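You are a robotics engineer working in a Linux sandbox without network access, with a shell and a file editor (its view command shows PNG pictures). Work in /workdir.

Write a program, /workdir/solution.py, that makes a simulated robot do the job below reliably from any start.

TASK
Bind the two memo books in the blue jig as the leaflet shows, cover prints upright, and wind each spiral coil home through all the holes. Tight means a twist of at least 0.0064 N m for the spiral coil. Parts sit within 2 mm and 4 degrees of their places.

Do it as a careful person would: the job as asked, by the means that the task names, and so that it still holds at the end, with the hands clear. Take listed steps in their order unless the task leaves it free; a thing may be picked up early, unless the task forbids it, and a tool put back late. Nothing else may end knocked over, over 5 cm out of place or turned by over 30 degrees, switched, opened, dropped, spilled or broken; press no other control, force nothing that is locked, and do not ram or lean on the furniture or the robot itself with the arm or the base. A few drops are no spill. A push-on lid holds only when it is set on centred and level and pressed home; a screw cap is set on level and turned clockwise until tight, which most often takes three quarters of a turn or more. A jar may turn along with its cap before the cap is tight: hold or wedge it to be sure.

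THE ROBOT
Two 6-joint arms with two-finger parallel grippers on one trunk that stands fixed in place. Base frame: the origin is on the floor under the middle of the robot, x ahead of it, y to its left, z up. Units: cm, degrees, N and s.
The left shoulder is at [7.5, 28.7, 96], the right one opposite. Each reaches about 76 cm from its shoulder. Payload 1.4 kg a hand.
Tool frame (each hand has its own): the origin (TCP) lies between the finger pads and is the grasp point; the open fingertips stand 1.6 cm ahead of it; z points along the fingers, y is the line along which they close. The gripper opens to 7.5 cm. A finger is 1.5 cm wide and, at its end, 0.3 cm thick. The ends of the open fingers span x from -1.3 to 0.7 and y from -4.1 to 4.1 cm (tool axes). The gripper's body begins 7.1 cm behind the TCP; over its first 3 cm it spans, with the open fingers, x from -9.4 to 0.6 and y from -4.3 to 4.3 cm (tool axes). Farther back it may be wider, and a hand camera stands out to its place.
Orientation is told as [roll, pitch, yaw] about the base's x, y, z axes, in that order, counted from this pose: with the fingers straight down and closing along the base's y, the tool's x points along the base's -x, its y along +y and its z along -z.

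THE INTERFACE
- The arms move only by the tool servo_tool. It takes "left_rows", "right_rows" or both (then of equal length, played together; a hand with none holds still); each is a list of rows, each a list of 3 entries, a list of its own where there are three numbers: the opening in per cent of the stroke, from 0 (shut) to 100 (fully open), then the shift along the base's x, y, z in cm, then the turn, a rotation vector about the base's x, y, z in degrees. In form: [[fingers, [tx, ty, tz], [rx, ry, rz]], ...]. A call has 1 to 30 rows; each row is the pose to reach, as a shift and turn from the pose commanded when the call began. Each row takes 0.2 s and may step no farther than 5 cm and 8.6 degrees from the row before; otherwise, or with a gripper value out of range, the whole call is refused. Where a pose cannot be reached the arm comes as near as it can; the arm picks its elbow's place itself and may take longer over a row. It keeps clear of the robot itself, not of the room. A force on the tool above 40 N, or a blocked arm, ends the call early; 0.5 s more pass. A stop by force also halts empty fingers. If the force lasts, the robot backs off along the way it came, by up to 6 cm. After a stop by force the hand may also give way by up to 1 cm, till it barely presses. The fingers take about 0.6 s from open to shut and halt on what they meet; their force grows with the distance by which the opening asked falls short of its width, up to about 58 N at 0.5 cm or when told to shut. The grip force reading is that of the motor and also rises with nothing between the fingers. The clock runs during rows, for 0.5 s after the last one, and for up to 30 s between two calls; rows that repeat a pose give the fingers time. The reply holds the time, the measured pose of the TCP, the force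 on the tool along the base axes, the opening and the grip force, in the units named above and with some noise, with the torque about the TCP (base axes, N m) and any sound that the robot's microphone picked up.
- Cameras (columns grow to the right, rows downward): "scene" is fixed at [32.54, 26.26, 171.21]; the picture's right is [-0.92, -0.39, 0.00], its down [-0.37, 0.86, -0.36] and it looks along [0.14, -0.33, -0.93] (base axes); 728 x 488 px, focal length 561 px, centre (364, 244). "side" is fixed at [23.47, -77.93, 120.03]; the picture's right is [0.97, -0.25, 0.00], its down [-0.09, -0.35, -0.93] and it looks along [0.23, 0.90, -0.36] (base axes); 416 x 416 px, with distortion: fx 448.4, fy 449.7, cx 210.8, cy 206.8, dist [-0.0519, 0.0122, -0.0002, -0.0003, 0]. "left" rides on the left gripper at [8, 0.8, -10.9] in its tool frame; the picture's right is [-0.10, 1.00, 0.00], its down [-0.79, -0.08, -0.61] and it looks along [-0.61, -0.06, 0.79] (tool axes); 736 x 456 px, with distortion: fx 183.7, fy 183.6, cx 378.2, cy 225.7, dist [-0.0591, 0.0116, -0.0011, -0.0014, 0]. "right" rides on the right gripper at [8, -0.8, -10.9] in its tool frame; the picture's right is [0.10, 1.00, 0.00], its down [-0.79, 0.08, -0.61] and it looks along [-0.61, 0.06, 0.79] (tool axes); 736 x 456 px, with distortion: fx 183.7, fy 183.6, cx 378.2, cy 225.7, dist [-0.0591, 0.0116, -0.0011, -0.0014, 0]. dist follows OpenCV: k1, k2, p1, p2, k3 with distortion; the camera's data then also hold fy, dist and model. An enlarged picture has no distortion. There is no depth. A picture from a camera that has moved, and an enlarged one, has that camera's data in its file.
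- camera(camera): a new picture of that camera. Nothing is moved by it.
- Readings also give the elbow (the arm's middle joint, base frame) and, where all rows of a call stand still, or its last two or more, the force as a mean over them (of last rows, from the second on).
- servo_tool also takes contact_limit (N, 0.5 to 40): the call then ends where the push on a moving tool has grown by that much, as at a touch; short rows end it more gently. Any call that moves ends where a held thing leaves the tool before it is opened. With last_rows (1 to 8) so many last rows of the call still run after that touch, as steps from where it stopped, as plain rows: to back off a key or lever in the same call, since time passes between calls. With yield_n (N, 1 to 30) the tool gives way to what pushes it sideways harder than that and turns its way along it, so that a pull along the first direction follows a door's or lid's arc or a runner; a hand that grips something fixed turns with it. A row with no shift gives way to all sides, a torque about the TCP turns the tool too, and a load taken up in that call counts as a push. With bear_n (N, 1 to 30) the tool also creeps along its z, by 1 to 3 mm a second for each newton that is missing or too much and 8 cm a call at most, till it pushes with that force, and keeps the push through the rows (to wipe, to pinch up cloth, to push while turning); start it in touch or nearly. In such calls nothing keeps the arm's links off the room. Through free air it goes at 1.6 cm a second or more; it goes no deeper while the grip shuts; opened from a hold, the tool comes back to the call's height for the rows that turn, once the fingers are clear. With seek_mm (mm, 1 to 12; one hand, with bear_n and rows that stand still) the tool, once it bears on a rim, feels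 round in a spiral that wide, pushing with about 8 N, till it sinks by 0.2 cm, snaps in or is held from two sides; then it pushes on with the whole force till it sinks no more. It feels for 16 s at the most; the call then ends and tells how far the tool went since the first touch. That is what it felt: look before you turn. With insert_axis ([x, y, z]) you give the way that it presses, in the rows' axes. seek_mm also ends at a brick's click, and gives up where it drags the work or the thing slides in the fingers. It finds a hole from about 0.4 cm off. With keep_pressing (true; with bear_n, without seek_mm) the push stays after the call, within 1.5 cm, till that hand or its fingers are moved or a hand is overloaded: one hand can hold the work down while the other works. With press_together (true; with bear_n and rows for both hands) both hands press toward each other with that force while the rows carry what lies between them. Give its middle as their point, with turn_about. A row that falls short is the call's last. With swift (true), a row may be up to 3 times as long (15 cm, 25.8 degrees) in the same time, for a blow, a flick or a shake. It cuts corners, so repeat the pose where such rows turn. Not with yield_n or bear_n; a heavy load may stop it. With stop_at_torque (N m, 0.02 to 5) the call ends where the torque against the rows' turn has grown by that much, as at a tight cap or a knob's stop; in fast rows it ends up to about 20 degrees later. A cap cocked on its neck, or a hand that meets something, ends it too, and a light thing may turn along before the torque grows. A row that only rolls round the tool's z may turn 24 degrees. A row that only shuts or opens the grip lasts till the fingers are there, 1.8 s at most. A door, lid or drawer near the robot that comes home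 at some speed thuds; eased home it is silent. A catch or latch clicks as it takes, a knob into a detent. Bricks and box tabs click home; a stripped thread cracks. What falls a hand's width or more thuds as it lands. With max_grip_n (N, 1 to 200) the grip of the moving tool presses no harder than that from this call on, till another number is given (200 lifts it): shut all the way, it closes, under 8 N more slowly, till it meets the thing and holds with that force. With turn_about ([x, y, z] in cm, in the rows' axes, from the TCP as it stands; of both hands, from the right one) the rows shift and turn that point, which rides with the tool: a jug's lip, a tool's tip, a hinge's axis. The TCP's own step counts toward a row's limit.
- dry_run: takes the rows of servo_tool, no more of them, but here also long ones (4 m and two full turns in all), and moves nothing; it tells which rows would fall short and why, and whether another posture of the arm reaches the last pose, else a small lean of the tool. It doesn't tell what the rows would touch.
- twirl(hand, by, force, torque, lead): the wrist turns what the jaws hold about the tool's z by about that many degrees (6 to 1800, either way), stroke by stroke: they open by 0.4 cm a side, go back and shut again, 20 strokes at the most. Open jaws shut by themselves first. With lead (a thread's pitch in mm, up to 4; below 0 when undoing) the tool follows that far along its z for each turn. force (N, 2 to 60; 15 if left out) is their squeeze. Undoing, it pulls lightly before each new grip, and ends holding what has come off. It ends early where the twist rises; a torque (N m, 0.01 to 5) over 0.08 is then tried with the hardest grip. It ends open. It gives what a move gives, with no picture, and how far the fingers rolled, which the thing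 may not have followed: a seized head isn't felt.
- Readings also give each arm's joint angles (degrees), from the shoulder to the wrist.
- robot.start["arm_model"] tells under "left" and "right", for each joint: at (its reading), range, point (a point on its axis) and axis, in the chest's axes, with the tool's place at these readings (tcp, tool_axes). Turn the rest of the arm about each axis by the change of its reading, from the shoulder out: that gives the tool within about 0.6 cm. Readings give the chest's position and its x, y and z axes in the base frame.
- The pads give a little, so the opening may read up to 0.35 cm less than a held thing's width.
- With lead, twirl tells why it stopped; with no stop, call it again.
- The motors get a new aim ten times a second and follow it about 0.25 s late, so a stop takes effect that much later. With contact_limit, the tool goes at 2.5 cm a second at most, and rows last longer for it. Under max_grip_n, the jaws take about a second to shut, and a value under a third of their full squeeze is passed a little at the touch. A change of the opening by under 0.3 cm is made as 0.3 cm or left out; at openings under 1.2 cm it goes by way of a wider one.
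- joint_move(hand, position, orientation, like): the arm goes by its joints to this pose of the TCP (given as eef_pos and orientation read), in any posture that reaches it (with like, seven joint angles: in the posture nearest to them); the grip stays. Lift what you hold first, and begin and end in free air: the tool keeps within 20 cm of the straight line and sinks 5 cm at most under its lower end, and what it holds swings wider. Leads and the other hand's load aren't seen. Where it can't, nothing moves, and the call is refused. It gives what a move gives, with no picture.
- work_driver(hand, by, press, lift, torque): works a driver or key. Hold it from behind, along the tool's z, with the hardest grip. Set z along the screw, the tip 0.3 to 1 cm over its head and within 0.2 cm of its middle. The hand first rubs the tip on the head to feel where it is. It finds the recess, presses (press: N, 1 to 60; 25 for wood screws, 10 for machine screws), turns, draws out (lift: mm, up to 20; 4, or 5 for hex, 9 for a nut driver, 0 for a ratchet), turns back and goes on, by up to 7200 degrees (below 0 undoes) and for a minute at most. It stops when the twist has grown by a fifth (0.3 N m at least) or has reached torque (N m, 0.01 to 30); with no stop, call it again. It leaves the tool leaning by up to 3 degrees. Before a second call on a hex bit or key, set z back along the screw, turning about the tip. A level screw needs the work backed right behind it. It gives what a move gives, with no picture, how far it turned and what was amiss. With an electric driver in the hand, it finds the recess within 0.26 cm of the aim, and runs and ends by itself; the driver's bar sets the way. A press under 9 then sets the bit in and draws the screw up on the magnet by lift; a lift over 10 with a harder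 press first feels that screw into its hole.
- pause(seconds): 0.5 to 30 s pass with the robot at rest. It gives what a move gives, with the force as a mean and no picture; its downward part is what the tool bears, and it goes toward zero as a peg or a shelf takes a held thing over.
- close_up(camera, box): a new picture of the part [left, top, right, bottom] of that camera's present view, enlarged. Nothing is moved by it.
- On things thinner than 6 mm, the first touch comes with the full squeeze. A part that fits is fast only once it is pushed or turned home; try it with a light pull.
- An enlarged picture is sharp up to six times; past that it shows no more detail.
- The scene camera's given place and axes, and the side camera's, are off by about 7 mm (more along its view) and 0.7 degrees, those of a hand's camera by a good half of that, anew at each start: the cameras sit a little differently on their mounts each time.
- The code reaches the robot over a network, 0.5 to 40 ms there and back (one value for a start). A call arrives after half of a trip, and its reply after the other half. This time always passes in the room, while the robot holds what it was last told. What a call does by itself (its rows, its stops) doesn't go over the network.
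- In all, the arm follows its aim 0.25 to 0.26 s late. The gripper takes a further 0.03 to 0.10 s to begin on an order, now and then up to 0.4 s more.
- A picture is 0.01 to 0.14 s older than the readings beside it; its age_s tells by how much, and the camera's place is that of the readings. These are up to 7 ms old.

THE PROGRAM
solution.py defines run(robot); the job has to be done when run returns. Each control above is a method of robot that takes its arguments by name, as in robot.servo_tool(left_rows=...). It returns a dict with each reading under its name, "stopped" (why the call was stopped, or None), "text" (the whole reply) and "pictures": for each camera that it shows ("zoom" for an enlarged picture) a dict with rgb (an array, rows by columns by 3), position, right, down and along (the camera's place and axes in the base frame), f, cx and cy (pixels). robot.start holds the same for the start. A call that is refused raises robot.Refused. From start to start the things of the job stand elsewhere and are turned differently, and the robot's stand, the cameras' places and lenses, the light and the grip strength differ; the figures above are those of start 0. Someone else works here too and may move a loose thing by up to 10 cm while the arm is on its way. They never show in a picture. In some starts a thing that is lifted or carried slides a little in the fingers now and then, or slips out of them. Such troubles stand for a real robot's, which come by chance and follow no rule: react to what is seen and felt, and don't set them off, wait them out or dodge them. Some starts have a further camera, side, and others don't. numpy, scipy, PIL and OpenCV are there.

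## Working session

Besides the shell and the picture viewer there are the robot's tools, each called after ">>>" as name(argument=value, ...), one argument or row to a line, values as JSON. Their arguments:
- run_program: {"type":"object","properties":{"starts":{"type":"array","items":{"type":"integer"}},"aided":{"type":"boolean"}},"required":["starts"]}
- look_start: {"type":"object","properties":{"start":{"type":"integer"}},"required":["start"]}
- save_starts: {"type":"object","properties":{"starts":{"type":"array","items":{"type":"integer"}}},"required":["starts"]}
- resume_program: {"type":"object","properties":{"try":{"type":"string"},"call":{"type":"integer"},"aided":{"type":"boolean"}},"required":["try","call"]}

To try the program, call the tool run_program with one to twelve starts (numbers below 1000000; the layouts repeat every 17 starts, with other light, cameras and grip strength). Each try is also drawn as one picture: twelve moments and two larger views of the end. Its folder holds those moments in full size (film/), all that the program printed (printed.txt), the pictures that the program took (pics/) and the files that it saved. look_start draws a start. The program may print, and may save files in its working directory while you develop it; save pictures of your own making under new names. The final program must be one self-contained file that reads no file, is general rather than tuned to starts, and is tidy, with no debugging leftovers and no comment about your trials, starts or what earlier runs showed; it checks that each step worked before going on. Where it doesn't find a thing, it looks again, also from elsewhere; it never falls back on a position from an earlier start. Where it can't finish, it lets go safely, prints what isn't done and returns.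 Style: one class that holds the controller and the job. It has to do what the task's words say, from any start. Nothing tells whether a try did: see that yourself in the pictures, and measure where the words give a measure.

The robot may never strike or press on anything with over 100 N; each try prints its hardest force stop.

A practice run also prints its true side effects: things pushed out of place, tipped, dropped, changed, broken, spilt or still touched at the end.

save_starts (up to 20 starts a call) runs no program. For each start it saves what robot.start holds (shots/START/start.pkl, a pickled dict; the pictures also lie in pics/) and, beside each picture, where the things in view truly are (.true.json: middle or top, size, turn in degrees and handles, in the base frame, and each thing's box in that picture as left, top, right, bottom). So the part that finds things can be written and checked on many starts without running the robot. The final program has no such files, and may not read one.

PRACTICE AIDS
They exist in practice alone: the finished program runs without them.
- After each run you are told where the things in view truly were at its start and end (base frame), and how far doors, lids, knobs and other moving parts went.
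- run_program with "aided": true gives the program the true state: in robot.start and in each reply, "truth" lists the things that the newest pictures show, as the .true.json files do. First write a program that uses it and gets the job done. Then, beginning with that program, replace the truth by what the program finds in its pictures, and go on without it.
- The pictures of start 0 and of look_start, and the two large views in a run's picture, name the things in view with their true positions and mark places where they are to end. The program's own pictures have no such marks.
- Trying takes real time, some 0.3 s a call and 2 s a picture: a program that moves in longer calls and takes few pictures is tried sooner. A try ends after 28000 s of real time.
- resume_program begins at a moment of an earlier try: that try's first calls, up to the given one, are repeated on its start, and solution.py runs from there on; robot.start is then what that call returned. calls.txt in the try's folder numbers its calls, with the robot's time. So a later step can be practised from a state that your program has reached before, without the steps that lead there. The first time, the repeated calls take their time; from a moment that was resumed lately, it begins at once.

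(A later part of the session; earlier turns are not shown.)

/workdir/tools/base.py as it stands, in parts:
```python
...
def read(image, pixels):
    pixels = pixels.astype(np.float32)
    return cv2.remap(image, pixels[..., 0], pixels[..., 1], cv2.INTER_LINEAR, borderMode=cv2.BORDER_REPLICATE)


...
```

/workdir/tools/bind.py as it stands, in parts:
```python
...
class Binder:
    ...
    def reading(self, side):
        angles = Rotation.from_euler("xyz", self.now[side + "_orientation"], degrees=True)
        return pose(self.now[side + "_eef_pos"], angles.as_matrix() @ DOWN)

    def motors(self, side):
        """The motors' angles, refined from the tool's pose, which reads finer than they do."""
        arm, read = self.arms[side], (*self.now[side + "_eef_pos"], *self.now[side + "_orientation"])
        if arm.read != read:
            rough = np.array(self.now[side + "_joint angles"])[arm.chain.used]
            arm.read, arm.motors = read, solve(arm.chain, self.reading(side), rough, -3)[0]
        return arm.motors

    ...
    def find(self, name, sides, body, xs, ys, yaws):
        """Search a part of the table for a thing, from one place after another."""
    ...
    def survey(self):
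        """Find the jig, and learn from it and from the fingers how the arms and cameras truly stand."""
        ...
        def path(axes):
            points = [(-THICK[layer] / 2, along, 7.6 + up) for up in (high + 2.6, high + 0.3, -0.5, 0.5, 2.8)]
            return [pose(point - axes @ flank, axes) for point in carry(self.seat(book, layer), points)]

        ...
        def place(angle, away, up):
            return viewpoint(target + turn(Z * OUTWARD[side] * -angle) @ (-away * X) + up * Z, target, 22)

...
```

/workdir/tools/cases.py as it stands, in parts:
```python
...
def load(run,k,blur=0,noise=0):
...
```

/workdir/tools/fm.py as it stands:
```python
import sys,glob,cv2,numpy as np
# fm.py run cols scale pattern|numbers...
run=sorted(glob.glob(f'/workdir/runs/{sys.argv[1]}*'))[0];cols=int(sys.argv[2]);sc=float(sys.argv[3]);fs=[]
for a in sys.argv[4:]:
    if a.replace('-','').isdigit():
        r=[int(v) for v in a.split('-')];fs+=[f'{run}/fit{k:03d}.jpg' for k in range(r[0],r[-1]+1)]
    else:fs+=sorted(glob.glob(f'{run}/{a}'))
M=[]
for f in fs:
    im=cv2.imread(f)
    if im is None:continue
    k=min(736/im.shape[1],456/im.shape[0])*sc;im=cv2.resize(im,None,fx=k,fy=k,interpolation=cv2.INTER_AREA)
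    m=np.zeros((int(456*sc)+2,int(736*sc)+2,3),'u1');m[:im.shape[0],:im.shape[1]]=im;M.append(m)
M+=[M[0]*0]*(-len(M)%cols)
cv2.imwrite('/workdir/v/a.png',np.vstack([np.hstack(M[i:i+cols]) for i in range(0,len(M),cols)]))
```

>>> run_program(
  starts=[120,119,117,123,128,130,125,127],
)

```text
start 120: the program ran to its end; ended at 967 s after 476 calls; force stops 0; side effects: none; picture: runs/094_start120/film.png
truly, at the start (base frame, cm): back board middle [42.8, 25.0, 78.4], turned -96.0 degrees; squared block middle [39.3, 25.4, 78.4], turned -96.0 degrees; ruled block middle [35.7, 25.8, 78.4], turned -96.0 degrees; front cover middle [32.1, 26.2, 78.4], turned -96.0 degrees; back board middle [40.2, -16.8, 78.4], turned -93.0 degrees; squared block middle [36.6, -16.6, 78.4], turned -93.0 degrees; ruled block middle [33.0, -16.5, 78.4], turned -93.0 degrees; front cover middle [29.4, -16.3, 78.4], turned -93.0 degrees; spiral coil middle [36.4, 12.4, 80.1], turned -113.0 degrees; spiral coil middle [33.3, 5.0, 80.1], turned -113.0 degrees; sheet rack middle [37.5, 25.6, 75.3], turned -96.0 degrees; peg board middle [34.8, 8.7, 76.1], turned -113.0 degrees; sheet rack middle [34.8, -16.6, 75.3], turned -93.0 degrees; type galley middle [41.5, -70.5, 74.4], turned -90.0 degrees; parts bin middle [12.0, 59.0, 109.3], turned 0.0 degrees
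truly, at the end (base frame, cm): back board middle [52.4, 12.1, 79.3], turned -90.0 degrees; squared block middle [52.1, 12.0, 79.4], turned -90.0 degrees; ruled block middle [51.7, 12.0, 79.5], turned -90.0 degrees; front cover middle [51.4, 12.0, 79.6], turned -90.0 degrees; back board middle [52.4, -3.3, 79.3], turned -90.0 degrees; squared block middle [52.1, -3.4, 79.4], turned -90.0 degrees; ruled block middle [51.7, -3.4, 79.5], turned -90.0 degrees; front cover middle [51.4, -3.3, 79.6], turned -90.0 degrees; spiral coil middle [52.3, 18.4, 81.0], turned -100.0 degrees; spiral coil middle [52.3, 3.0, 81.0], turned -155.0 degrees; sheet rack middle [34.6, -16.6, 75.3], turned -93.0 degrees; sheet rack middle [37.3, 25.6, 75.3], turned -96.0 degrees; peg board middle [35.0, 8.7, 76.1], turned -113.0 degrees; leaflet middle [66.7, -4.8, 87.3], turned -87.0 degrees; parts bin middle [12.0, 59.0, 109.3], turned 0.0 degrees
Both books are bound.

start 119: the program ran to its end; ended at 987 s after 492 calls; force stops 0; side effects: none; picture: runs/094_start119/film.png
truly, at the start (base frame, cm): back board middle [53.2, 21.4, 78.4], turned -74.0 degrees; squared block middle [49.7, 20.4, 78.4], turned -74.0 degrees; ruled block middle [46.3, 19.4, 78.4], turned -74.0 degrees; front cover middle [42.8, 18.4, 78.4], turned -74.0 degrees; back board middle [50.0, -25.7, 78.4], turned -98.0 degrees; squared block middle [46.4, -25.2, 78.4], turned -98.0 degrees; ruled block middle [42.9, -24.7, 78.4], turned -98.0 degrees; front cover middle [39.3, -24.2, 78.4], turned -98.0 degrees; spiral coil middle [45.9, 0.1, 80.1], turned -77.0 degrees; spiral coil middle [47.7, -7.6, 80.1], turned -77.0 degrees; sheet rack middle [44.6, -25.0, 75.3], turned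 -98.0 degrees; peg board middle [46.8, -3.8, 76.1], turned -77.0 degrees; sheet rack middle [48.0, 19.9, 75.3], turned -74.0 degrees; parts bin middle [22.0, 54.0, 109.3], turned 0.0 degrees
truly, at the end (base frame, cm): back board middle [62.4, 7.1, 79.3], turned -90.0 degrees; squared block middle [62.1, 7.0, 79.4], turned -90.0 degrees; ruled block middle [61.7, 7.0, 79.5], turned -90.0 degrees; front cover middle [61.4, 7.0, 79.6], turned -90.0 degrees; back board middle [62.4, -8.3, 79.3], turned -90.0 degrees; squared block middle [62.1, -8.4, 79.4], turned -90.0 degrees; ruled block middle [61.7, -8.4, 79.5], turned -90.0 degrees; front cover middle [61.4, -8.4, 79.6], turned -90.0 degrees; spiral coil middle [62.3, 13.3, 81.0], turned -76.0 degrees; spiral coil middle [62.3, -2.0, 81.0], turned -47.0 degrees; sheet rack middle [47.3, 19.7, 75.3], turned -72.0 degrees; sheet rack middle [44.3, -24.9, 75.3], turned -99.0 degrees; peg board middle [46.8, -4.0, 76.1], turned -77.0 degrees; parts bin middle [22.0, 54.0, 109.3], turned 0.0 degrees; leaflet middle [80.5, 5.0, 87.3], turned -91.0 degrees
Both books are bound.

start 117: the program ran to its end; ended at 1048 s after 511 calls; force stops 0; side effects: none; picture: runs/094_start117/film.png
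truly, at the start (base frame, cm): back board middle [55.3, 24.1, 78.4], turned -65.0 degrees; squared block middle [52.0, 22.6, 78.4], turned -65.0 degrees; ruled block middle [48.8, 21.1, 78.4], turned -65.0 degrees; front cover middle [45.5, 19.6, 78.4], turned -65.0 degrees; back board middle [49.8, -17.4, 78.4], turned -81.0 degrees; squared block middle [46.2, -18.0, 78.4], turned -81.0 degrees; ruled block middle [42.7, -18.6, 78.4], turned -81.0 degrees; front cover middle [39.1, -19.1, 78.4], turned -81.0 degrees; spiral coil middle [41.6, 9.0, 80.1], turned -96.0 degrees; spiral coil middle [40.7, 1.1, 80.1], turned -96.0 degrees; sheet rack middle [50.4, 21.9, 75.3], turned -65.0 degrees; peg board middle [41.2, 5.0, 76.1], turned -96.0 degrees; parts bin middle [22.0, 54.0, 109.3], turned 0.0 degrees; sheet rack middle [44.4, -18.3, 75.3], turned -81.0 degrees
truly, at the end (base frame, cm): back board middle [62.4, 7.1, 79.3], turned -90.0 degrees; squared block middle [62.1, 7.0, 79.4], turned -90.0 degrees; ruled block middle [61.7, 7.0, 79.5], turned -90.0 degrees; front cover middle [61.4, 7.0, 79.6], turned -90.0 degrees; back board middle [62.4, -8.3, 79.3], turned -90.0 degrees; squared block middle [62.1, -8.4, 79.4], turned -90.0 degrees; ruled block middle [61.7, -8.4, 79.5], turned -90.0 degrees; front cover middle [61.4, -8.4, 79.6], turned -90.0 degrees; spiral coil middle [62.3, 13.4, 81.0], turned -51.0 degrees; spiral coil middle [62.3, -2.0, 81.0], turned -126.0 degrees; sheet rack middle [44.4, -18.3, 75.3], turned -81.0 degrees; peg board middle [41.3, 5.1, 76.1], turned -96.0 degrees; sheet rack middle [49.9, 21.6, 75.3], turned -65.0 degrees; leaflet middle [77.4, 6.4, 87.3], turned -81.0 degrees; parts bin middle [22.0, 54.0, 109.3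], turned 0.0 degrees
Both books are bound.

start 123: the program ran to its end; ended at 1047 s after 498 calls; force stops 0; side effects: none; picture: runs/094_start123/film.png
truly, at the start (base frame, cm): back board middle [49.7, 32.0, 78.4], turned -87.0 degrees; squared block middle [46.1, 31.8, 78.4], turned -87.0 degrees; ruled block middle [42.5, 31.6, 78.4], turned -87.0 degrees; front cover middle [38.9, 31.4, 78.4], turned -87.0 degrees; back board middle [56.1, -10.1, 78.4], turned -80.0 degrees; squared block middle [52.5, -10.7, 78.4], turned -80.0 degrees; ruled block middle [49.0, -11.4, 78.4], turned -80.0 degrees; front cover middle [45.5, -12.0, 78.4], turned -80.0 degrees; spiral coil middle [44.6, 11.0, 80.1], turned -98.0 degrees; spiral coil middle [43.5, 3.1, 80.1], turned -98.0 degrees; sheet rack middle [44.3, 31.7, 75.3], turned -87.0 degrees; peg board middle [44.0, 7.0, 76.1], turned -98.0 degrees; type galley middle [51.5, -65.5, 74.4], turned -90.0 degrees; sheet rack middle [50.8, -11.0, 75.3], turned -80.0 degrees
truly, at the end (base frame, cm): back board middle [62.4, 17.1, 79.3], turned -90.0 degrees; squared block middle [62.1, 17.0, 79.4], turned -90.0 degrees; ruled block middle [61.7, 17.0, 79.5], turned -90.0 degrees; front cover middle [61.4, 17.0, 79.6], turned -90.0 degrees; back board middle [62.4, 1.7, 79.3], turned -90.0 degrees; squared block middle [62.1, 1.6, 79.4], turned -90.0 degrees; ruled block middle [61.7, 1.6, 79.5], turned -90.0 degrees; front cover middle [61.4, 1.6, 79.6], turned -90.0 degrees; spiral coil middle [62.3, 23.4, 81.0], turned -99.0 degrees; spiral coil middle [62.3, 8.0, 81.0], turned -99.0 degrees; sheet rack middle [44.1, 31.6, 75.3], turned -87.0 degrees; sheet rack middle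 [50.5, -11.1, 75.3], turned -80.0 degrees; peg board middle [44.0, 7.1, 76.1], turned -98.0 degrees; leaflet middle [78.2, 13.5, 87.3], turned -78.0 degrees; parts bin middle [22.0, 64.0, 109.3], turned 0.0 degrees
Both books are bound.

start 128: the program ran to its end; ended at 976 s after 481 calls; force stops 0; side effects: none; picture: runs/094_start128/film.png
truly, at the start (base frame, cm): back board middle [43.6, 29.9, 78.4], turned -88.0 degrees; squared block middle [40.0, 29.8, 78.4], turned -88.0 degrees; ruled block middle [36.4, 29.6, 78.4], turned -88.0 degrees; front cover middle [32.8, 29.5, 78.4], turned -88.0 degrees; back board middle [43.9, -19.1, 78.4], turned -86.0 degrees; squared block middle [40.3, -19.3, 78.4], turned -86.0 degrees; ruled block middle [36.8, -19.5, 78.4], turned -86.0 degrees; front cover middle [33.2, -19.8, 78.4], turned -86.0 degrees; spiral coil middle [41.0, 17.4, 80.1], turned -81.0 degrees; spiral coil middle [42.2, 9.5, 80.1], turned -81.0 degrees; sheet rack middle [38.6, -19.4, 75.3], turned -86.0 degrees; sheet rack middle [38.2, 29.7, 75.3], turned -88.0 degrees; peg board middle [41.6, 13.4, 76.1], turned -81.0 degrees; parts bin middle [17.0, 59.0, 109.3], turned 0.0 degrees
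truly, at the end (base frame, cm): back board middle [57.4, 12.0, 79.3], turned -90.0 degrees; squared block middle [57.1, 12.0, 79.4], turned -90.0 degrees; ruled block middle [56.7, 12.0, 79.5], turned -90.0 degrees; front cover middle [56.4, 12.0, 79.6], turned -90.0 degrees; back board middle [57.4, -3.3, 79.3], turned -90.0 degrees; squared block middle [57.1, -3.4, 79.4], turned -90.0 degrees; ruled block middle [56.7, -3.4, 79.5], turned -90.0 degrees; front cover middle [56.4, -3.3, 79.6], turned -90.0 degrees; spiral coil middle [57.3, 18.3, 81.0], turned -78.0 degrees; spiral coil middle [57.3, 3.0, 81.0], turned -91.0 degrees; sheet rack middle [38.0, 29.6, 75.3], turned -87.0 degrees; sheet rack middle [38.4, -19.4, 75.3], turned -87.0 degrees; peg board middle [41.7, 13.2, 76.1], turned -81.0 degrees; parts bin middle [17.0, 59.0, 109.3], turned 0.0 degrees
Both books are bound.

start 130: the program ran to its end; ended at 1033 s after 501 calls; force stops 0; side effects: none; picture: runs/094_start130/film.png
truly, at the start (base frame, cm): back board middle [46.8, 29.7, 78.4], turned -74.0 degrees; squared block middle [43.4, 28.7, 78.4], turned -74.0 degrees; ruled block middle [39.9, 27.7, 78.4], turned -74.0 degrees; front cover middle [36.5, 26.7, 78.4], turned -74.0 degrees; back board middle [44.5, -18.5, 78.4], turned -99.0 degrees; squared block middle [40.9, -18.0, 78.4], turned -99.0 degrees; ruled block middle [37.4, -17.4, 78.4], turned -99.0 degrees; front cover middle [33.8, -16.9, 78.4], turned -99.0 degrees; spiral coil middle [38.1, 1.9, 80.1], turned -127.0 degrees; spiral coil middle [33.3, -4.5, 80.1], turned -127.0 degrees; sheet rack middle [41.7, 28.1, 75.3], turned -74.0 degrees; peg board middle [35.7, -1.3, 76.1],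 turned -127.0 degrees; sheet rack middle [39.2, -17.7, 75.3], turned -99.0 degrees; type galley middle [41.5, -70.5, 74.4], turned -90.0 degrees; parts bin middle [12.0, 59.0, 109.3], turned 0.0 degrees
truly, at the end (base frame, cm): back board middle [52.4, 12.1, 79.3], turned -90.0 degrees; squared block middle [52.1, 12.0, 79.4], turned -90.0 degrees; ruled block middle [51.7, 12.0, 79.5], turned -90.0 degrees; front cover middle [51.4, 12.0, 79.6], turned -90.0 degrees; back board middle [52.4, -3.3, 79.3], turned -90.0 degrees; squared block middle [52.1, -3.4, 79.4], turned -90.0 degrees; ruled block middle [51.7, -3.4, 79.5], turned -90.0 degrees; front cover middle [51.4, -3.4, 79.6], turned -90.0 degrees; spiral coil middle [52.3, 18.3, 81.0], turned -110.0 degrees; spiral coil middle [52.3, 3.0, 81.0], turned -78.0 degrees; sheet rack middle [38.8, -17.7, 75.3], turned -100.0 degrees; sheet rack middle [41.5, 28.1, 75.3], turned -73.0 degrees; peg board middle [35.7, -1.4, 76.1], turned -127.0 degrees; leaflet middle [71.5, -5.3, 87.3], turned -87.0 degrees; parts bin middle [12.0, 59.0, 109.3], turned 0.0 degrees
Both books are bound.

start 125: the program ran to its end; ended at 981 s after 491 calls; force stops 0; side effects: none; picture: runs/094_start125/film.png
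truly, at the start (base frame, cm): back board middle [56.7, 32.7, 78.4], turned -64.0 degrees; squared block middle [53.5, 31.1, 78.4], turned -64.0 degrees; ruled block middle [50.2, 29.5, 78.4], turned -64.0 degrees; front cover middle [47.0, 27.9, 78.4], turned -64.0 degrees; back board middle [48.7, -17.4, 78.4], turned -100.0 degrees; squared block middle [45.1, -16.8, 78.4], turned -100.0 degrees; ruled block middle [41.6, -16.2, 78.4], turned -100.0 degrees; front cover middle [38.0, -15.5, 78.4], turned -100.0 degrees; spiral coil middle [41.5, 6.8, 80.1], turned -56.0 degrees; spiral coil middle [46.0, 0.1, 80.1], turned -56.0 degrees; sheet rack middle [43.3, -16.5, 75.3], turned -100.0 degrees; peg board middle [43.8, 3.4, 76.1], turned -56.0 degrees; sheet rack middle [51.9, 30.3, 75.3], turned -64.0 degrees
truly, at the end (base frame, cm): back board middle [57.4, 12.1, 79.3], turned -90.0 degrees; squared block middle [57.1, 12.0, 79.4], turned -90.0 degrees; ruled block middle [56.7, 12.0, 79.5], turned -90.0 degrees; front cover middle [56.4, 12.0, 79.6], turned -90.0 degrees; back board middle [57.4, -3.3, 79.3], turned -90.0 degrees; squared block middle [57.1, -3.4, 79.4], turned -90.0 degrees; ruled block middle [56.7, -3.4, 79.5], turned -90.0 degrees; front cover middle [56.4, -3.4, 79.6], turned -90.0 degrees; spiral coil middle [57.3, 18.3, 81.0], turned -55.0 degrees; spiral coil middle [57.3, 3.0, 81.0], turned -69.0 degrees; sheet rack middle [43.0, -16.5, 75.3], turned -101.0 degrees; peg board middle [43.7, 3.5, 76.1], turned -56.0 degrees; sheet rack middle [51.4, 30.0, 75.3], turned -63.0 degrees; parts bin middle [17.0, 59.0, 109.3], turned 0.0 degrees
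Both books are bound.

start 127: the program ran to its end; ended at 990 s after 485 calls; force stops 0; side effects: none; picture: runs/094_start127/film.png
truly, at the start (base frame, cm): back board middle [58.6, 36.7, 78.4], turned -86.0 degrees; squared block middle [55.0, 36.4, 78.4], turned -86.0 degrees; ruled block middle [51.4, 36.2, 78.4], turned -86.0 degrees; front cover middle [47.8, 35.9, 78.4], turned -86.0 degrees; back board middle [48.5, -6.2, 78.4], turned -89.0 degrees; squared block middle [44.9, -6.3, 78.4], turned -89.0 degrees; ruled block middle [41.3, -6.3, 78.4], turned -89.0 degrees; front cover middle [37.7, -6.4, 78.4], turned -89.0 degrees; spiral coil middle [47.9, 16.4, 80.1], turned -87.0 degrees; spiral coil middle [48.3, 8.4, 80.1], turned -87.0 degrees; sheet rack middle [43.1, -6.3, 75.3], turned -89.0 degrees; sheet rack middle [53.2, 36.3, 75.3], turned -86.0 degrees; peg board middle [48.1, 12.4, 76.1], turned -87.0 degrees; parts bin middle [17.0, 64.0, 109.3], turned 0.0 degrees
truly, at the end (base frame, cm): back board middle [57.4, 17.1, 79.3], turned -90.0 degrees; squared block middle [57.1, 17.0, 79.4], turned -90.0 degrees; ruled block middle [56.7, 17.0, 79.5], turned -90.0 degrees; front cover middle [56.4, 17.0, 79.6], turned -90.0 degrees; back board middle [57.4, 1.7, 79.3], turned -90.0 degrees; squared block middle [57.1, 1.6, 79.4], turned -90.0 degrees; ruled block middle [56.7, 1.6, 79.5], turned -90.0 degrees; front cover middle [56.4, 1.7, 79.6], turned -90.0 degrees; spiral coil middle [57.3, 23.3, 81.0], turned -87.0 degrees; spiral coil middle [57.3, 8.0, 81.0], turned -86.0 degrees; sheet rack middle [42.7, -6.3, 75.3], turned -89.0 degrees; peg board middle [48.2, 12.4, 76.1], turned -87.0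 degrees; sheet rack middle [52.9, 36.4, 75.3], turned -86.0 degrees; parts bin middle [17.0, 64.0, 109.3], turned 0.0 degrees; leaflet middle [74.9, 3.9, 87.3], turned -84.0 degrees
Both books are bound.
```

```bash
cd /workdir; cat > tools/summ.py <<'E'
import sys,glob,re
for f in sorted(glob.glob(f'/workdir/runs/{sys.argv[1]}_*/log.txt')):
    L=open(f).read().split('\n');o=[]
    rakes=[];edges=[];wind=[]
    for l in L:
        if 'plan coil' in l:rakes.append([]);edges.append([])
        if l.startswith('   rake'):
            if float(l.split()[2])<0 and (not rakes[-1] or last.find('rake')<0):rakes[-1].append(0)
            rakes[-1][-1]+=1
        if l.startswith('   edge'):edges[-1].append(round(float(l.split()[1])-7.6,2))
        if 'plan wind' in l:wind.append([])
        if l.startswith('   wind'):wind[-1].append(float(l.split()[3]))
        if l.strip():last=l
    fits=[l for l in L if l.startswith('   fit')]
    bad=[l.split()[0]+':'+l.split()[2] for l in fits if 'BAD' in l and not('jig' in l and float(re.search(r'share (\S+)',l)[1])<.31)]
    sur=[l.split()[0]+':'+re.search(r'surprise (\S+)',l)[1] for l in fits if float(re.search(r'surprise (\S+)',l)[1])>17]
    print(f.split('/')[-2],'downs',sum(l.startswith('   down') for l in L),'errors',sum(l.startswith('   error') for l in L),'second',sum('second fit' in l for l in L),'rakes',rakes,'edges',edges,'wind',[(len(w),w[-1]) for w in wind if w],'\n    bad',*bad,'| surprise',*sur,'| slid',[l.split()[1] for l in L if 'slid' in l])
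    for l in L:
        if any(w in l for w in('TROUBLE','STOP','SHORT','touch')):print('    ',l[:150])
E
python3 tools/summ.py 094; python3 tools/summ.py 088
```

```text
094_start117 downs 8 errors 8 second 0 rakes [[5], [5, 15]] edges [[0.02, 0.08, 0.74], [0.12, 0.18, -0.02, 0.8]] wind [(8, 7.08), (9, 7.04)] 
    bad fit45:right fit142:right fit162:left fit227:right fit246:right | surprise fit113:20 | slid ['0.08', '0.08']
094_start119 downs 8 errors 8 second 2 rakes [[9], [5]] edges [[0.1, 0.08, 0.9], [0.32, 0.0, 1.2]] wind [(8, 7.11), (8, 7.13)] 
    bad fit160:left fit225:right | surprise fit112:21 fit227:45 | slid ['0.04', '0.12']
094_start120 downs 8 errors 8 second 0 rakes [[7], [7]] edges [[0.2, 0.12, 1.12], [0.08, 0.16, 1.16]] wind [(8, 7.11), (8, 7.0)] 
    bad fit45:right fit161:left fit226:right | surprise | slid ['0.12', '0.08']
094_start123 downs 8 errors 8 second 1 rakes [[7], [7]] edges [[0.06, 0.08, 1.06], [0.28, 0.06, 0.92]] wind [(9, 7.11), (8, 7.13)] 
    bad fit29:left fit161:left fit230:left fit233:right | surprise fit232:20 fit233:454 | slid ['0.1', '0.18']
094_start125 downs 8 errors 8 second 0 rakes [[7], [5]] edges [[0.14, 0.18, 1.18], [0.12, 0.08, 1.02]] wind [(8, 7.13), (8, 7.13)] 
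    bad fit29:left fit46:right fit226:left | surprise fit114:20 fit130:18 | slid ['0.0', '0.12']
094_start127 downs 8 errors 8 second 0 rakes [[7], [5]] edges [[0.08, 0.08, 0.92], [0.16, 0.0, 1.16]] wind [(8, 7.11), (8, 7.11)] 
    bad fit45:right fit225:left | surprise | slid ['0.1', '0.14']
094_start128 downs 8 errors 8 second 0 rakes [[5], [5]] edges [[0.04, 0.12, 1.02], [0.14, 0.18, 0.86]] wind [(8, 7.13), (7, 7.11)] 
    bad fit45:right | surprise | slid ['0.08', '0.12']
094_start130 downs 8 errors 8 second 0 rakes [[5], [11, 11]] edges [[0.16, 0.12, 1.34], [0.2, -0.02, -0.16, 0.96]] wind [(8, 7.11), (9, 7.06)] 
    bad fit29:left fit46:right fit226:left fit240:left fit244:right | surprise | slid ['0.14', '0.0']
088_start109 downs 8 errors 8 second 0 rakes [[7], [9]] edges [[0.18, 0.14, 0.94], [0.3, 0.12, 1.12]] wind [(9, 7.11), (8, 7.13)] 
    bad fit45:right fit78:right fit111:right fit138:right fit145:right fit161:left fit228:left | surprise | slid ['0.08', '0.1']
088_start114 downs 8 errors 8 second 0 rakes [[13], [5]] edges [[0.26, 0.1, 1.0], [0.08, 0.12, 1.18]] wind [(8, 7.11), (8, 7.13)] 
    bad fit29:left fit46:right fit79:right fit221:right | surprise | slid ['0.0', '0.16']
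088_start116 downs 8 errors 8 second 0 rakes [[5], [15]] edges [[0.1, 0.16, 1.16], [-0.04, 0.16, 0.86]] wind [(8, 7.13), (7, 7.11)] 
    bad fit45:right fit110:right fit220:right | surprise fit10:21 | slid ['0.1', '0.0']
088_start117 downs 8 errors 8 second 0 rakes [[5], [5]] edges [[0.0, 0.06, 0.9], [-0.4, 0.12, 1.0]] wind [(8, 7.11), (8, 7.11)] 
    bad fit45:right fit142:right fit158:left fit221:right | surprise | slid ['0.08', '0.14']
088_start118 downs 8 errors 8 second 0 rakes [[15], [5]] edges [[0.18, 0.16, 0.8], [0.16, 0.16, 0.96]] wind [(8, 7.08), (8, 7.11)] 
    bad fit29:left fit46:right fit111:right fit159:left fit222:left | surprise | slid ['0.12', '0.12']
088_start119 downs 8 errors 8 second 0 rakes [[5], [15]] edges [[0.14, 0.1, 0.82], [-0.16, -0.12, 0.94]] wind [(8, 7.11), (9, 7.13)] 
    bad fit45:right fit104:right fit158:left fit221:right fit232:right | surprise | slid ['0.04', '0.12']
        call 92 servo_tool SHORT right hand out of reach, approached as far as the arm can: row 1 (row 1: the arm can't take that pose from this posture; s
088_start120 downs 8 errors 8 second 2 rakes [[7], [11, 11, 11, 13, 15, 15, 15, 15, 5]] edges [[0.16, 0.1, 1.14], [-0.1, 0.16, 0.24, 0.06, 0.22, 0.14, 0.26, 0.18, 0.12, 0.12, 0.12, 0.12, 0.08, 0.1, 1.0]] wind [(8, 7.11), (8, 7.13)] 
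    bad fit45:right fit157:left fit220:left fit224:left fit231:left fit236:left fit241:left fit246:left fit251:left fit256:left fit260:left fit261:left fit263:left fit264:left fit266:left fit267:left fit270:left fit274:left fit281:left fit286:left fit291:left fit296:left fit301:left fit306:left fit310:left | surprise fit268:19 | slid ['0.1', '0.1']
        TROUBLE the coil doesn't catch in the right book
        TROUBLE the coil doesn't catch in the right book
088_start50 downs 8 errors 8 second 0 rakes [[11], [15]] edges [[0.2, 0.16, 1.1], [0.18, 0.18, 0.84]] wind [(8, 7.11), (8, 7.11)] 
    bad fit29:left fit46:right fit143:right fit159:left fit222:left | surprise | slid ['0.12', '0.12']
```

```bash
cd /workdir; grep -n -B12 -A12 "fit233 " runs/094_start123/log.txt | cut -c1-190; echo; grep -n -B10 -A10 "fit227 " runs/094_start119/log.txt | cut -c1-190; python3 tools/fm.py 094_start123 3 0.62 222 225 227 229 230 232 233 234 236
```

```text
441-   fit222 r jig [ 0.04  0.06  0.19  0.02 -0.4   0.09] sd [0.01 0.04 0.03 0.08 0.27 0.06] share 0.70 surprise 0 
442-   fit223 r right sheet [ 0.06 -0.01  0.01  0.02 -0.41 -0.21] sd [0.9  1.79 0.29 1.02 0.65 2.99] share 0.60 surprise 3 
443-   fit224 l jig [ 0.11  0.19  0.21 -0.06 -0.15  0.15] sd [0.01 0.01 0.02 0.1  0.32 0.06] share 0.78 surprise 0 
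444-   fit225 l right sheet [-0.06  0.11  0.03 -0.05 -0.01 -0.39] sd [0.15 0.02 0.05 0.53 1.34 1.27] share 0.88 surprise 9 
445-   fit226 l left load [ 0.   -0.    0.   -0.12  0.08 -0.  ] sd [0.03 0.02 0.01 0.3  0.42 4.47] share 0.79 surprise 0 
446-   ends227 [-0.29 -0.19] score 349
447-   fit228 r jig [0. 0. 0. 0. 0. 0.] sd [4.47 4.47 4.47 4.47 4.47 4.47] share 0.00 surprise 0 BAD
448-   fit229 r left load [ 0.02 -0.12  0.21  0.15  1.37 -0.01] sd [0.03 0.12 0.02 0.71 0.37 4.47] share 0.72 surprise 6 
449-   fit230 r left load [ 0.02 -0.14  0.2   0.14  1.41 -0.01] sd [0.03 0.12 0.02 0.71 0.36 4.47] share 0.71 surprise 4 BAD
450-   fit231 l right sheet [-0.05  0.04  0.04 -0.04 -0.05 -0.27] sd [0.14 0.02 0.05 0.47 1.19 1.12] share 0.88 surprise 4 
451-   fit232 l left load [-0.01  0.04 -0.19 -0.13 -0.42  0.01] sd [0.04 0.03 0.01 0.43 0.57 4.47] share 0.75 surprise 20 
452-   second fit 0.15 0.07 0.55 [-0.29  0.03 -0.72 -0.14  0.47 -0.03]
453:   fit233 r right sheet [-0.29  0.03 -0.72 -0.14  0.47 -0.03] sd [0.93 1.96 0.41 1.38 0.9  3.1 ] share 0.55 surprise 454 BAD
454-   fit234 r left load [ 0.    0.   -0.   -0.04  0.1  -0.  ] sd [0.06 0.29 0.04 1.57 0.84 4.47] share 0.52 surprise 0 
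455-   edge 7.88 [-0.54 -0.    1.56]
456-   fit235 l right sheet [ 0.06  0.01  0.2  -0.04 -0.21  0.04] sd [4.22 0.17 1.46 0.38 4.44 1.14] share 0.99 surprise 1 
457-   fit236 l left load [-0.   -0.01 -0.05 -0.06 -0.13  0.  ] sd [0.06 0.02 0.01 0.38 0.41 4.46] share 0.80 surprise 2 
458-   ends237 [-0.24 -0.22] score 100
459-   fit238 r right sheet [ 0.01 -0.01 -0.02 -0.04 -0.25 -0.04] sd [0.99 2.11 0.42 1.4  0.49 3.26] share 0.65 surprise 1 
460-   fit239 r left load [ 0.13  0.02 -0.07 -0.01 -0.25  0.01] sd [0.05 0.2  0.01 0.54 0.54 4.47] share 0.88 surprise 5 
461-   edge 7.66 [-0.26 -0.31  1.03]
462-   fit240 l right sheet [-0.    0.   -0.01  0.01  0.    0.03] sd [4.26 0.07 1.37 0.37 4.47 1.19] share 0.98 surprise 0 
463-   fit241 l left load [-0.   -0.   -0.02  0.04 -0.04  0.  ] sd [0.06 0.02 0.01 0.36 0.4  4.46] share 0.82 surprise 1 
464-   ends242 [-0.25 -0.23] score 98
465-   fit243 r right sheet [-0.    0.    0.01 -0.01 -0.1   0.  ] sd [0.98 2.11 0.42 1.4  0.48 3.24] share 0.64 surprise 0 

437-   fit217 l jig [ 0.01 -0.41  0.22 -0.1  -0.21 -0.17] sd [0.04 0.23 0.12 0.22 0.48 0.09] share 0.82 surprise 1 
438-   fit218 l right sheet [0.02 0.11 0.08 0.15 0.05 0.07] sd [1.   3.8  0.37 0.75 0.56 1.97] share 0.70 surprise 2 
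439-   fit219 r jig [ 0.13  0.02  0.41  0.1  -0.31  0.06] sd [0.04 0.04 0.07 0.2  0.4  0.12] share 0.77 surprise 1 
440-   fit220 r right sheet [-0.    0.01 -0.01  0.08  0.23  0.02] sd [0.05 0.04 0.02 0.37 0.69 0.95] share 0.91 surprise 0 
441-   fit221 r right load [ 0.02  0.    0.01 -0.01 -0.03 -0.  ] sd [0.03 0.02 0.01 0.33 0.43 4.47] share 0.81 surprise 0 
442-   ends222 [-0.25 -0.21] score 324
443-   fit223 l jig [0. 0. 0. 0. 0. 0.] sd [4.47 4.47 4.47 4.47 4.47 4.47] share 0.00 surprise 0 BAD
444-   fit224 l right load [-0.02  0.3  -0.32 -0.2   0.64 -0.02] sd [0.03 0.06 0.01 0.64 0.35 4.47] share 0.79 surprise 15 
445-   fit225 l right load [-0.02  0.32 -0.33 -0.05  0.62 -0.01] sd [0.03 0.06 0.01 0.64 0.35 4.47] share 0.80 surprise 9 BAD
446-   fit226 r right sheet [-0.01  0.01  0.01  0.01  0.13  0.02] sd [0.06 0.04 0.02 0.44 0.79 1.13] share 0.96 surprise 0 
447:   fit227 r right load [-0.03 -0.15  0.28  0.4  -0.36 -0.03] sd [0.05 0.03 0.01 0.55 0.66 4.47] share 0.72 surprise 45 
448-   second fit 0.15 0.44 0.81 [-0.3  -0.09 -0.33  0.98  0.99  0.36]
449-   fit228 l right sheet [-0.3  -0.09 -0.33  0.98  0.99  0.36] sd [0.96 3.81 0.43 0.73 0.59 1.87] share 0.81 surprise 10 
450-   fit229 l right load [ 0.43  0.31  0.19  0.01 -0.29  0.34] sd [0.05 0.09 0.02 0.97 0.55 4.47] share 0.52 surprise 3 
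451-   edge 7.92 [-0.5  -0.14  1.64]
452-   fit230 r right sheet [ 0.06  0.2   0.25 -0.11 -0.88 -0.07] sd [2.5  1.72 0.79 1.21 1.82 3.73] share 0.98 surprise 7 
453-   fit231 r right load [ 0.02 -0.07  0.08  0.04 -0.13 -0.01] sd [0.08 0.03 0.01 0.49 0.5  4.46] share 0.91 surprise 9 
454-   ends232 [-0.35 -0.29] score 94
455-   second fit 0.15 0.22 0.84 [ 0.27  0.08  0.41 -0.18 -1.12 -0.38]
456-   fit233 l right sheet [ 0.27  0.08  0.41 -0.18 -1.12 -0.38] sd [0.92 3.77 0.35 0.73 0.53 1.86] share 0.84 surprise 3 
457-   fit234 l right load [-0.08  0.04  0.09  0.06  0.04 -0.04] sd [0.09 0.16 0.01 0.51 0.48 4.47] share 0.87 surprise 5 
```

View /workdir/v/a.png

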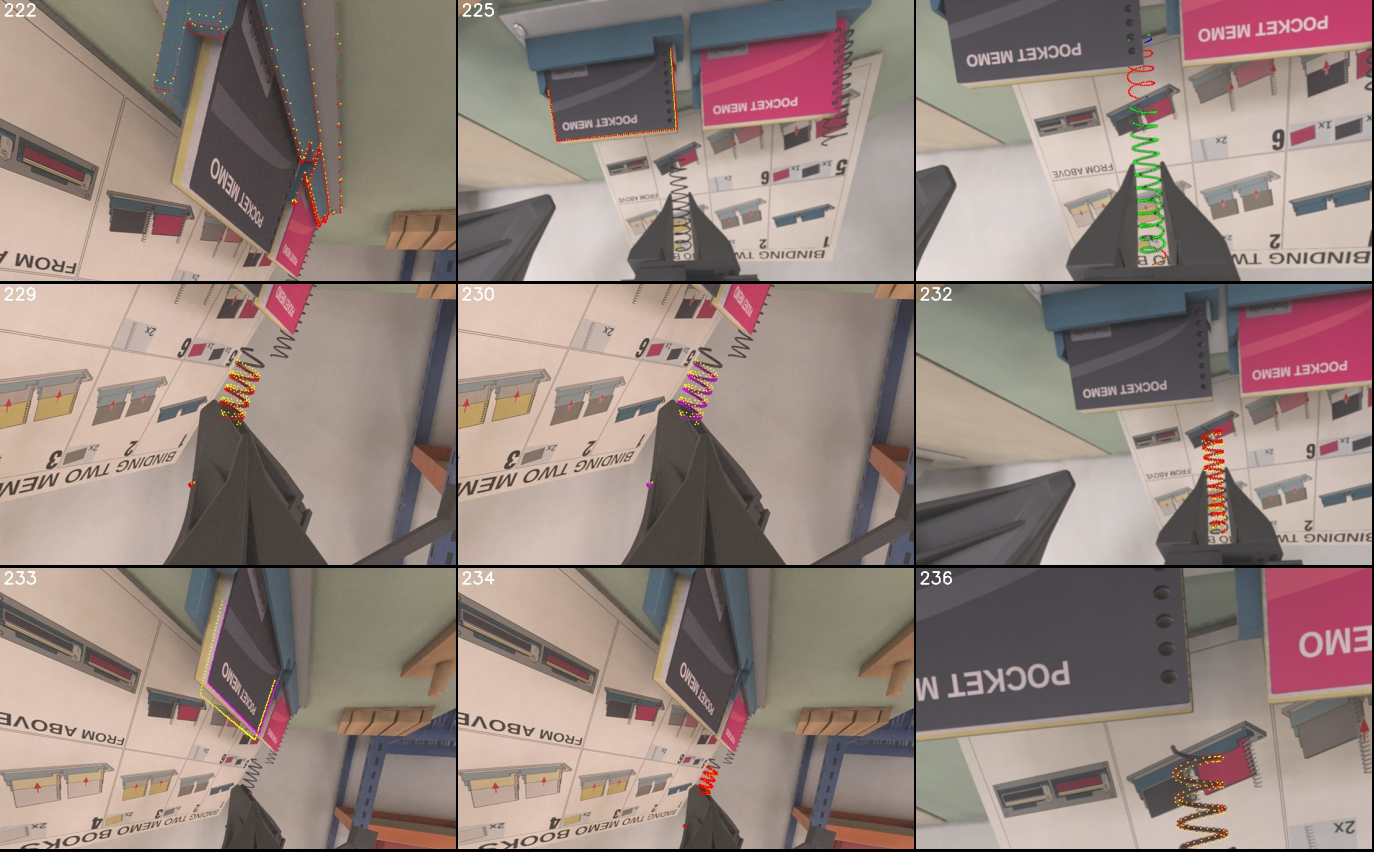

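```bash
cd /workdir; python3 - <<'E'
import json,glob,numpy as np
for run in('094_start123','094_start119'):
    fs=sorted(glob.glob(f'/workdir/runs/{run}/pics/*.json'))
    calls=open(f'/workdir/runs/{run}/calls.txt').read().split('\n')
    print(run,len(fs),fs[0],fs[-1],json.load(open(fs[-1])))
E
cat > solution.py <<'E'
import sys; sys.path.insert(0,'/workdir/tools')
from wrap import *
class D(Dbg):
    def picture(s,side,*a,**k):
        v=super().picture(side,*a,**k)
        E=s.reading(side)@s.arms[side].mount;g=gap(E,v.place)
        print('   PLACE',s.n,side,g,'base',v.place[:3,3]-E[:3,3],'elbow %.0f'%s.motors(side)[2]);return v
def run(robot):
    d=D(robot);d.survey();d.lay('left',0);d.lay('right',0)
E
```

```text
094_start123 155 /workdir/runs/094_start123/pics/000_left.json /workdir/runs/094_start123/pics/549_zoom.json {'position': [48.76, 7.17, 86.81], 'right': [0.0206, 0.9937, 0.1104], 'down': [0.0591, -0.1114, 0.992], 'along': [0.998, -0.0139, -0.061], 'f': 310.2, 'cx': 410.3, 'cy': 308.7, 'age_s': 0.024}
094_start119 154 /workdir/runs/094_start119/pics/000_left.json /workdir/runs/094_start119/pics/542_zoom.json {'position': [52.6, -12.15, 86.03], 'right': [-0.5971, 0.7947, 0.1093], 'down': [0.0818, -0.0752, 0.9938], 'along': [0.798, 0.6023, -0.0201], 'f': 254.4, 'cx': 379.3, 'cy': 307.0, 'age_s': 0.027}
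```

>>> run_program(
  starts=[123,118],
)

```text
start 123: the program ran to its end; ended at 182 s after 100 calls; force stops 0; side effects: none; picture: runs/095_start123/film.png
truly, at the start (base frame, cm): back board middle [49.7, 32.0, 78.4], turned -87.0 degrees; squared block middle [46.1, 31.8, 78.4], turned -87.0 degrees; ruled block middle [42.5, 31.6, 78.4], turned -87.0 degrees; front cover middle [38.9, 31.4, 78.4], turned -87.0 degrees; back board middle [56.1, -10.1, 78.4], turned -80.0 degrees; squared block middle [52.5, -10.7, 78.4], turned -80.0 degrees; ruled block middle [49.0, -11.4, 78.4], turned -80.0 degrees; front cover middle [45.5, -12.0, 78.4], turned -80.0 degrees; spiral coil middle [44.6, 11.0, 80.1], turned -98.0 degrees; spiral coil middle [43.5, 3.1, 80.1], turned -98.0 degrees; sheet rack middle [44.3, 31.7, 75.3], turned -87.0 degrees; peg board middle [44.0, 7.0, 76.1], turned -98.0 degrees; type galley middle [51.5, -65.5, 74.4], turned -90.0 degrees; sheet rack middle [50.8, -11.0, 75.3], turned -80.0 degrees
truly, at the end (base frame, cm): back board middle [62.4, 17.0, 79.3], turned -90.0 degrees; squared block middle [46.1, 31.8, 78.4], turned -87.0 degrees; ruled block middle [42.5, 31.6, 78.4], turned -87.0 degrees; front cover middle [38.9, 31.4, 78.4], turned -87.0 degrees; back board middle [62.4, 1.6, 79.3], turned -90.0 degrees; squared block middle [52.4, -10.7, 78.4], turned -81.0 degrees; ruled block middle [48.9, -11.3, 78.4], turned -81.0 degrees; front cover middle [45.3, -11.9, 78.4], turned -81.0 degrees; spiral coil middle [44.6, 11.0, 80.1], turned -98.0 degrees; spiral coil middle [43.5, 3.1, 80.1], turned -98.0 degrees; sheet rack middle [44.3, 31.7, 75.3], turned -87.0 degrees; sheet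 rack middle [50.6, -11.0, 75.3], turned -81.0 degrees; peg board middle [44.0, 7.0, 76.1], turned -98.0 degrees; parts bin middle [22.0, 64.0, 109.3], turned 0.0 degrees; leaflet middle [78.2, 13.5, 87.3], turned -78.0 degrees

start 118: the program ran to its end; ended at 158 s after 93 calls; force stops 0; side effects: none; picture: runs/095_start118/film.png
truly, at the start (base frame, cm): back board middle [43.5, 35.6, 78.4], turned -60.0 degrees; squared block middle [40.4, 33.8, 78.4], turned -60.0 degrees; ruled block middle [37.3, 32.0, 78.4], turned -60.0 degrees; front cover middle [34.1, 30.2, 78.4], turned -60.0 degrees; back board middle [40.2, -15.4, 78.4], turned -112.0 degrees; squared block middle [36.9, -14.0, 78.4], turned -112.0 degrees; ruled block middle [33.6, -12.7, 78.4], turned -112.0 degrees; front cover middle [30.2, -11.3, 78.4], turned -112.0 degrees; spiral coil middle [30.9, 18.9, 80.1], turned -56.0 degrees; spiral coil middle [35.3, 12.2, 80.1], turned -56.0 degrees; sheet rack middle [38.8, 32.9, 75.3], turned -60.0 degrees; sheet rack middle [35.2, -13.4, 75.3], turned -112.0 degrees; peg board middle [33.1, 15.5, 76.1], turned -56.0 degrees; parts bin middle [12.0, 64.0, 109.3], turned 0.0 degrees
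truly, at the end (base frame, cm): back board middle [52.4, 17.0, 79.3], turned -90.0 degrees; squared block middle [40.4, 33.8, 78.4], turned -59.0 degrees; ruled block middle [37.3, 32.0, 78.4], turned -59.0 degrees; front cover middle [34.2, 30.2, 78.4], turned -59.0 degrees; back board middle [52.4, 1.6, 79.3], turned -90.0 degrees; squared block middle [36.9, -14.1, 78.4], turned -112.0 degrees; ruled block middle [33.6, -12.7, 78.4], turned -112.0 degrees; front cover middle [30.3, -11.3, 78.4], turned -112.0 degrees; spiral coil middle [30.9, 18.9, 80.1], turned -56.0 degrees; spiral coil middle [35.3, 12.2, 80.1], turned -56.0 degrees; sheet rack middle [35.2, -13.4, 75.3], turned -112.0 degrees; sheet rack middle [38.8, 32.9, 75.3], turned -59.0 degrees; peg board middle [33.1, 15.5, 76.1], turned -56.0 degrees; leaflet middle [70.0, 7.1, 87.3], turned -90.0 degrees; parts bin middle [12.0, 64.0, 109.3], turned 0.0 degrees
```

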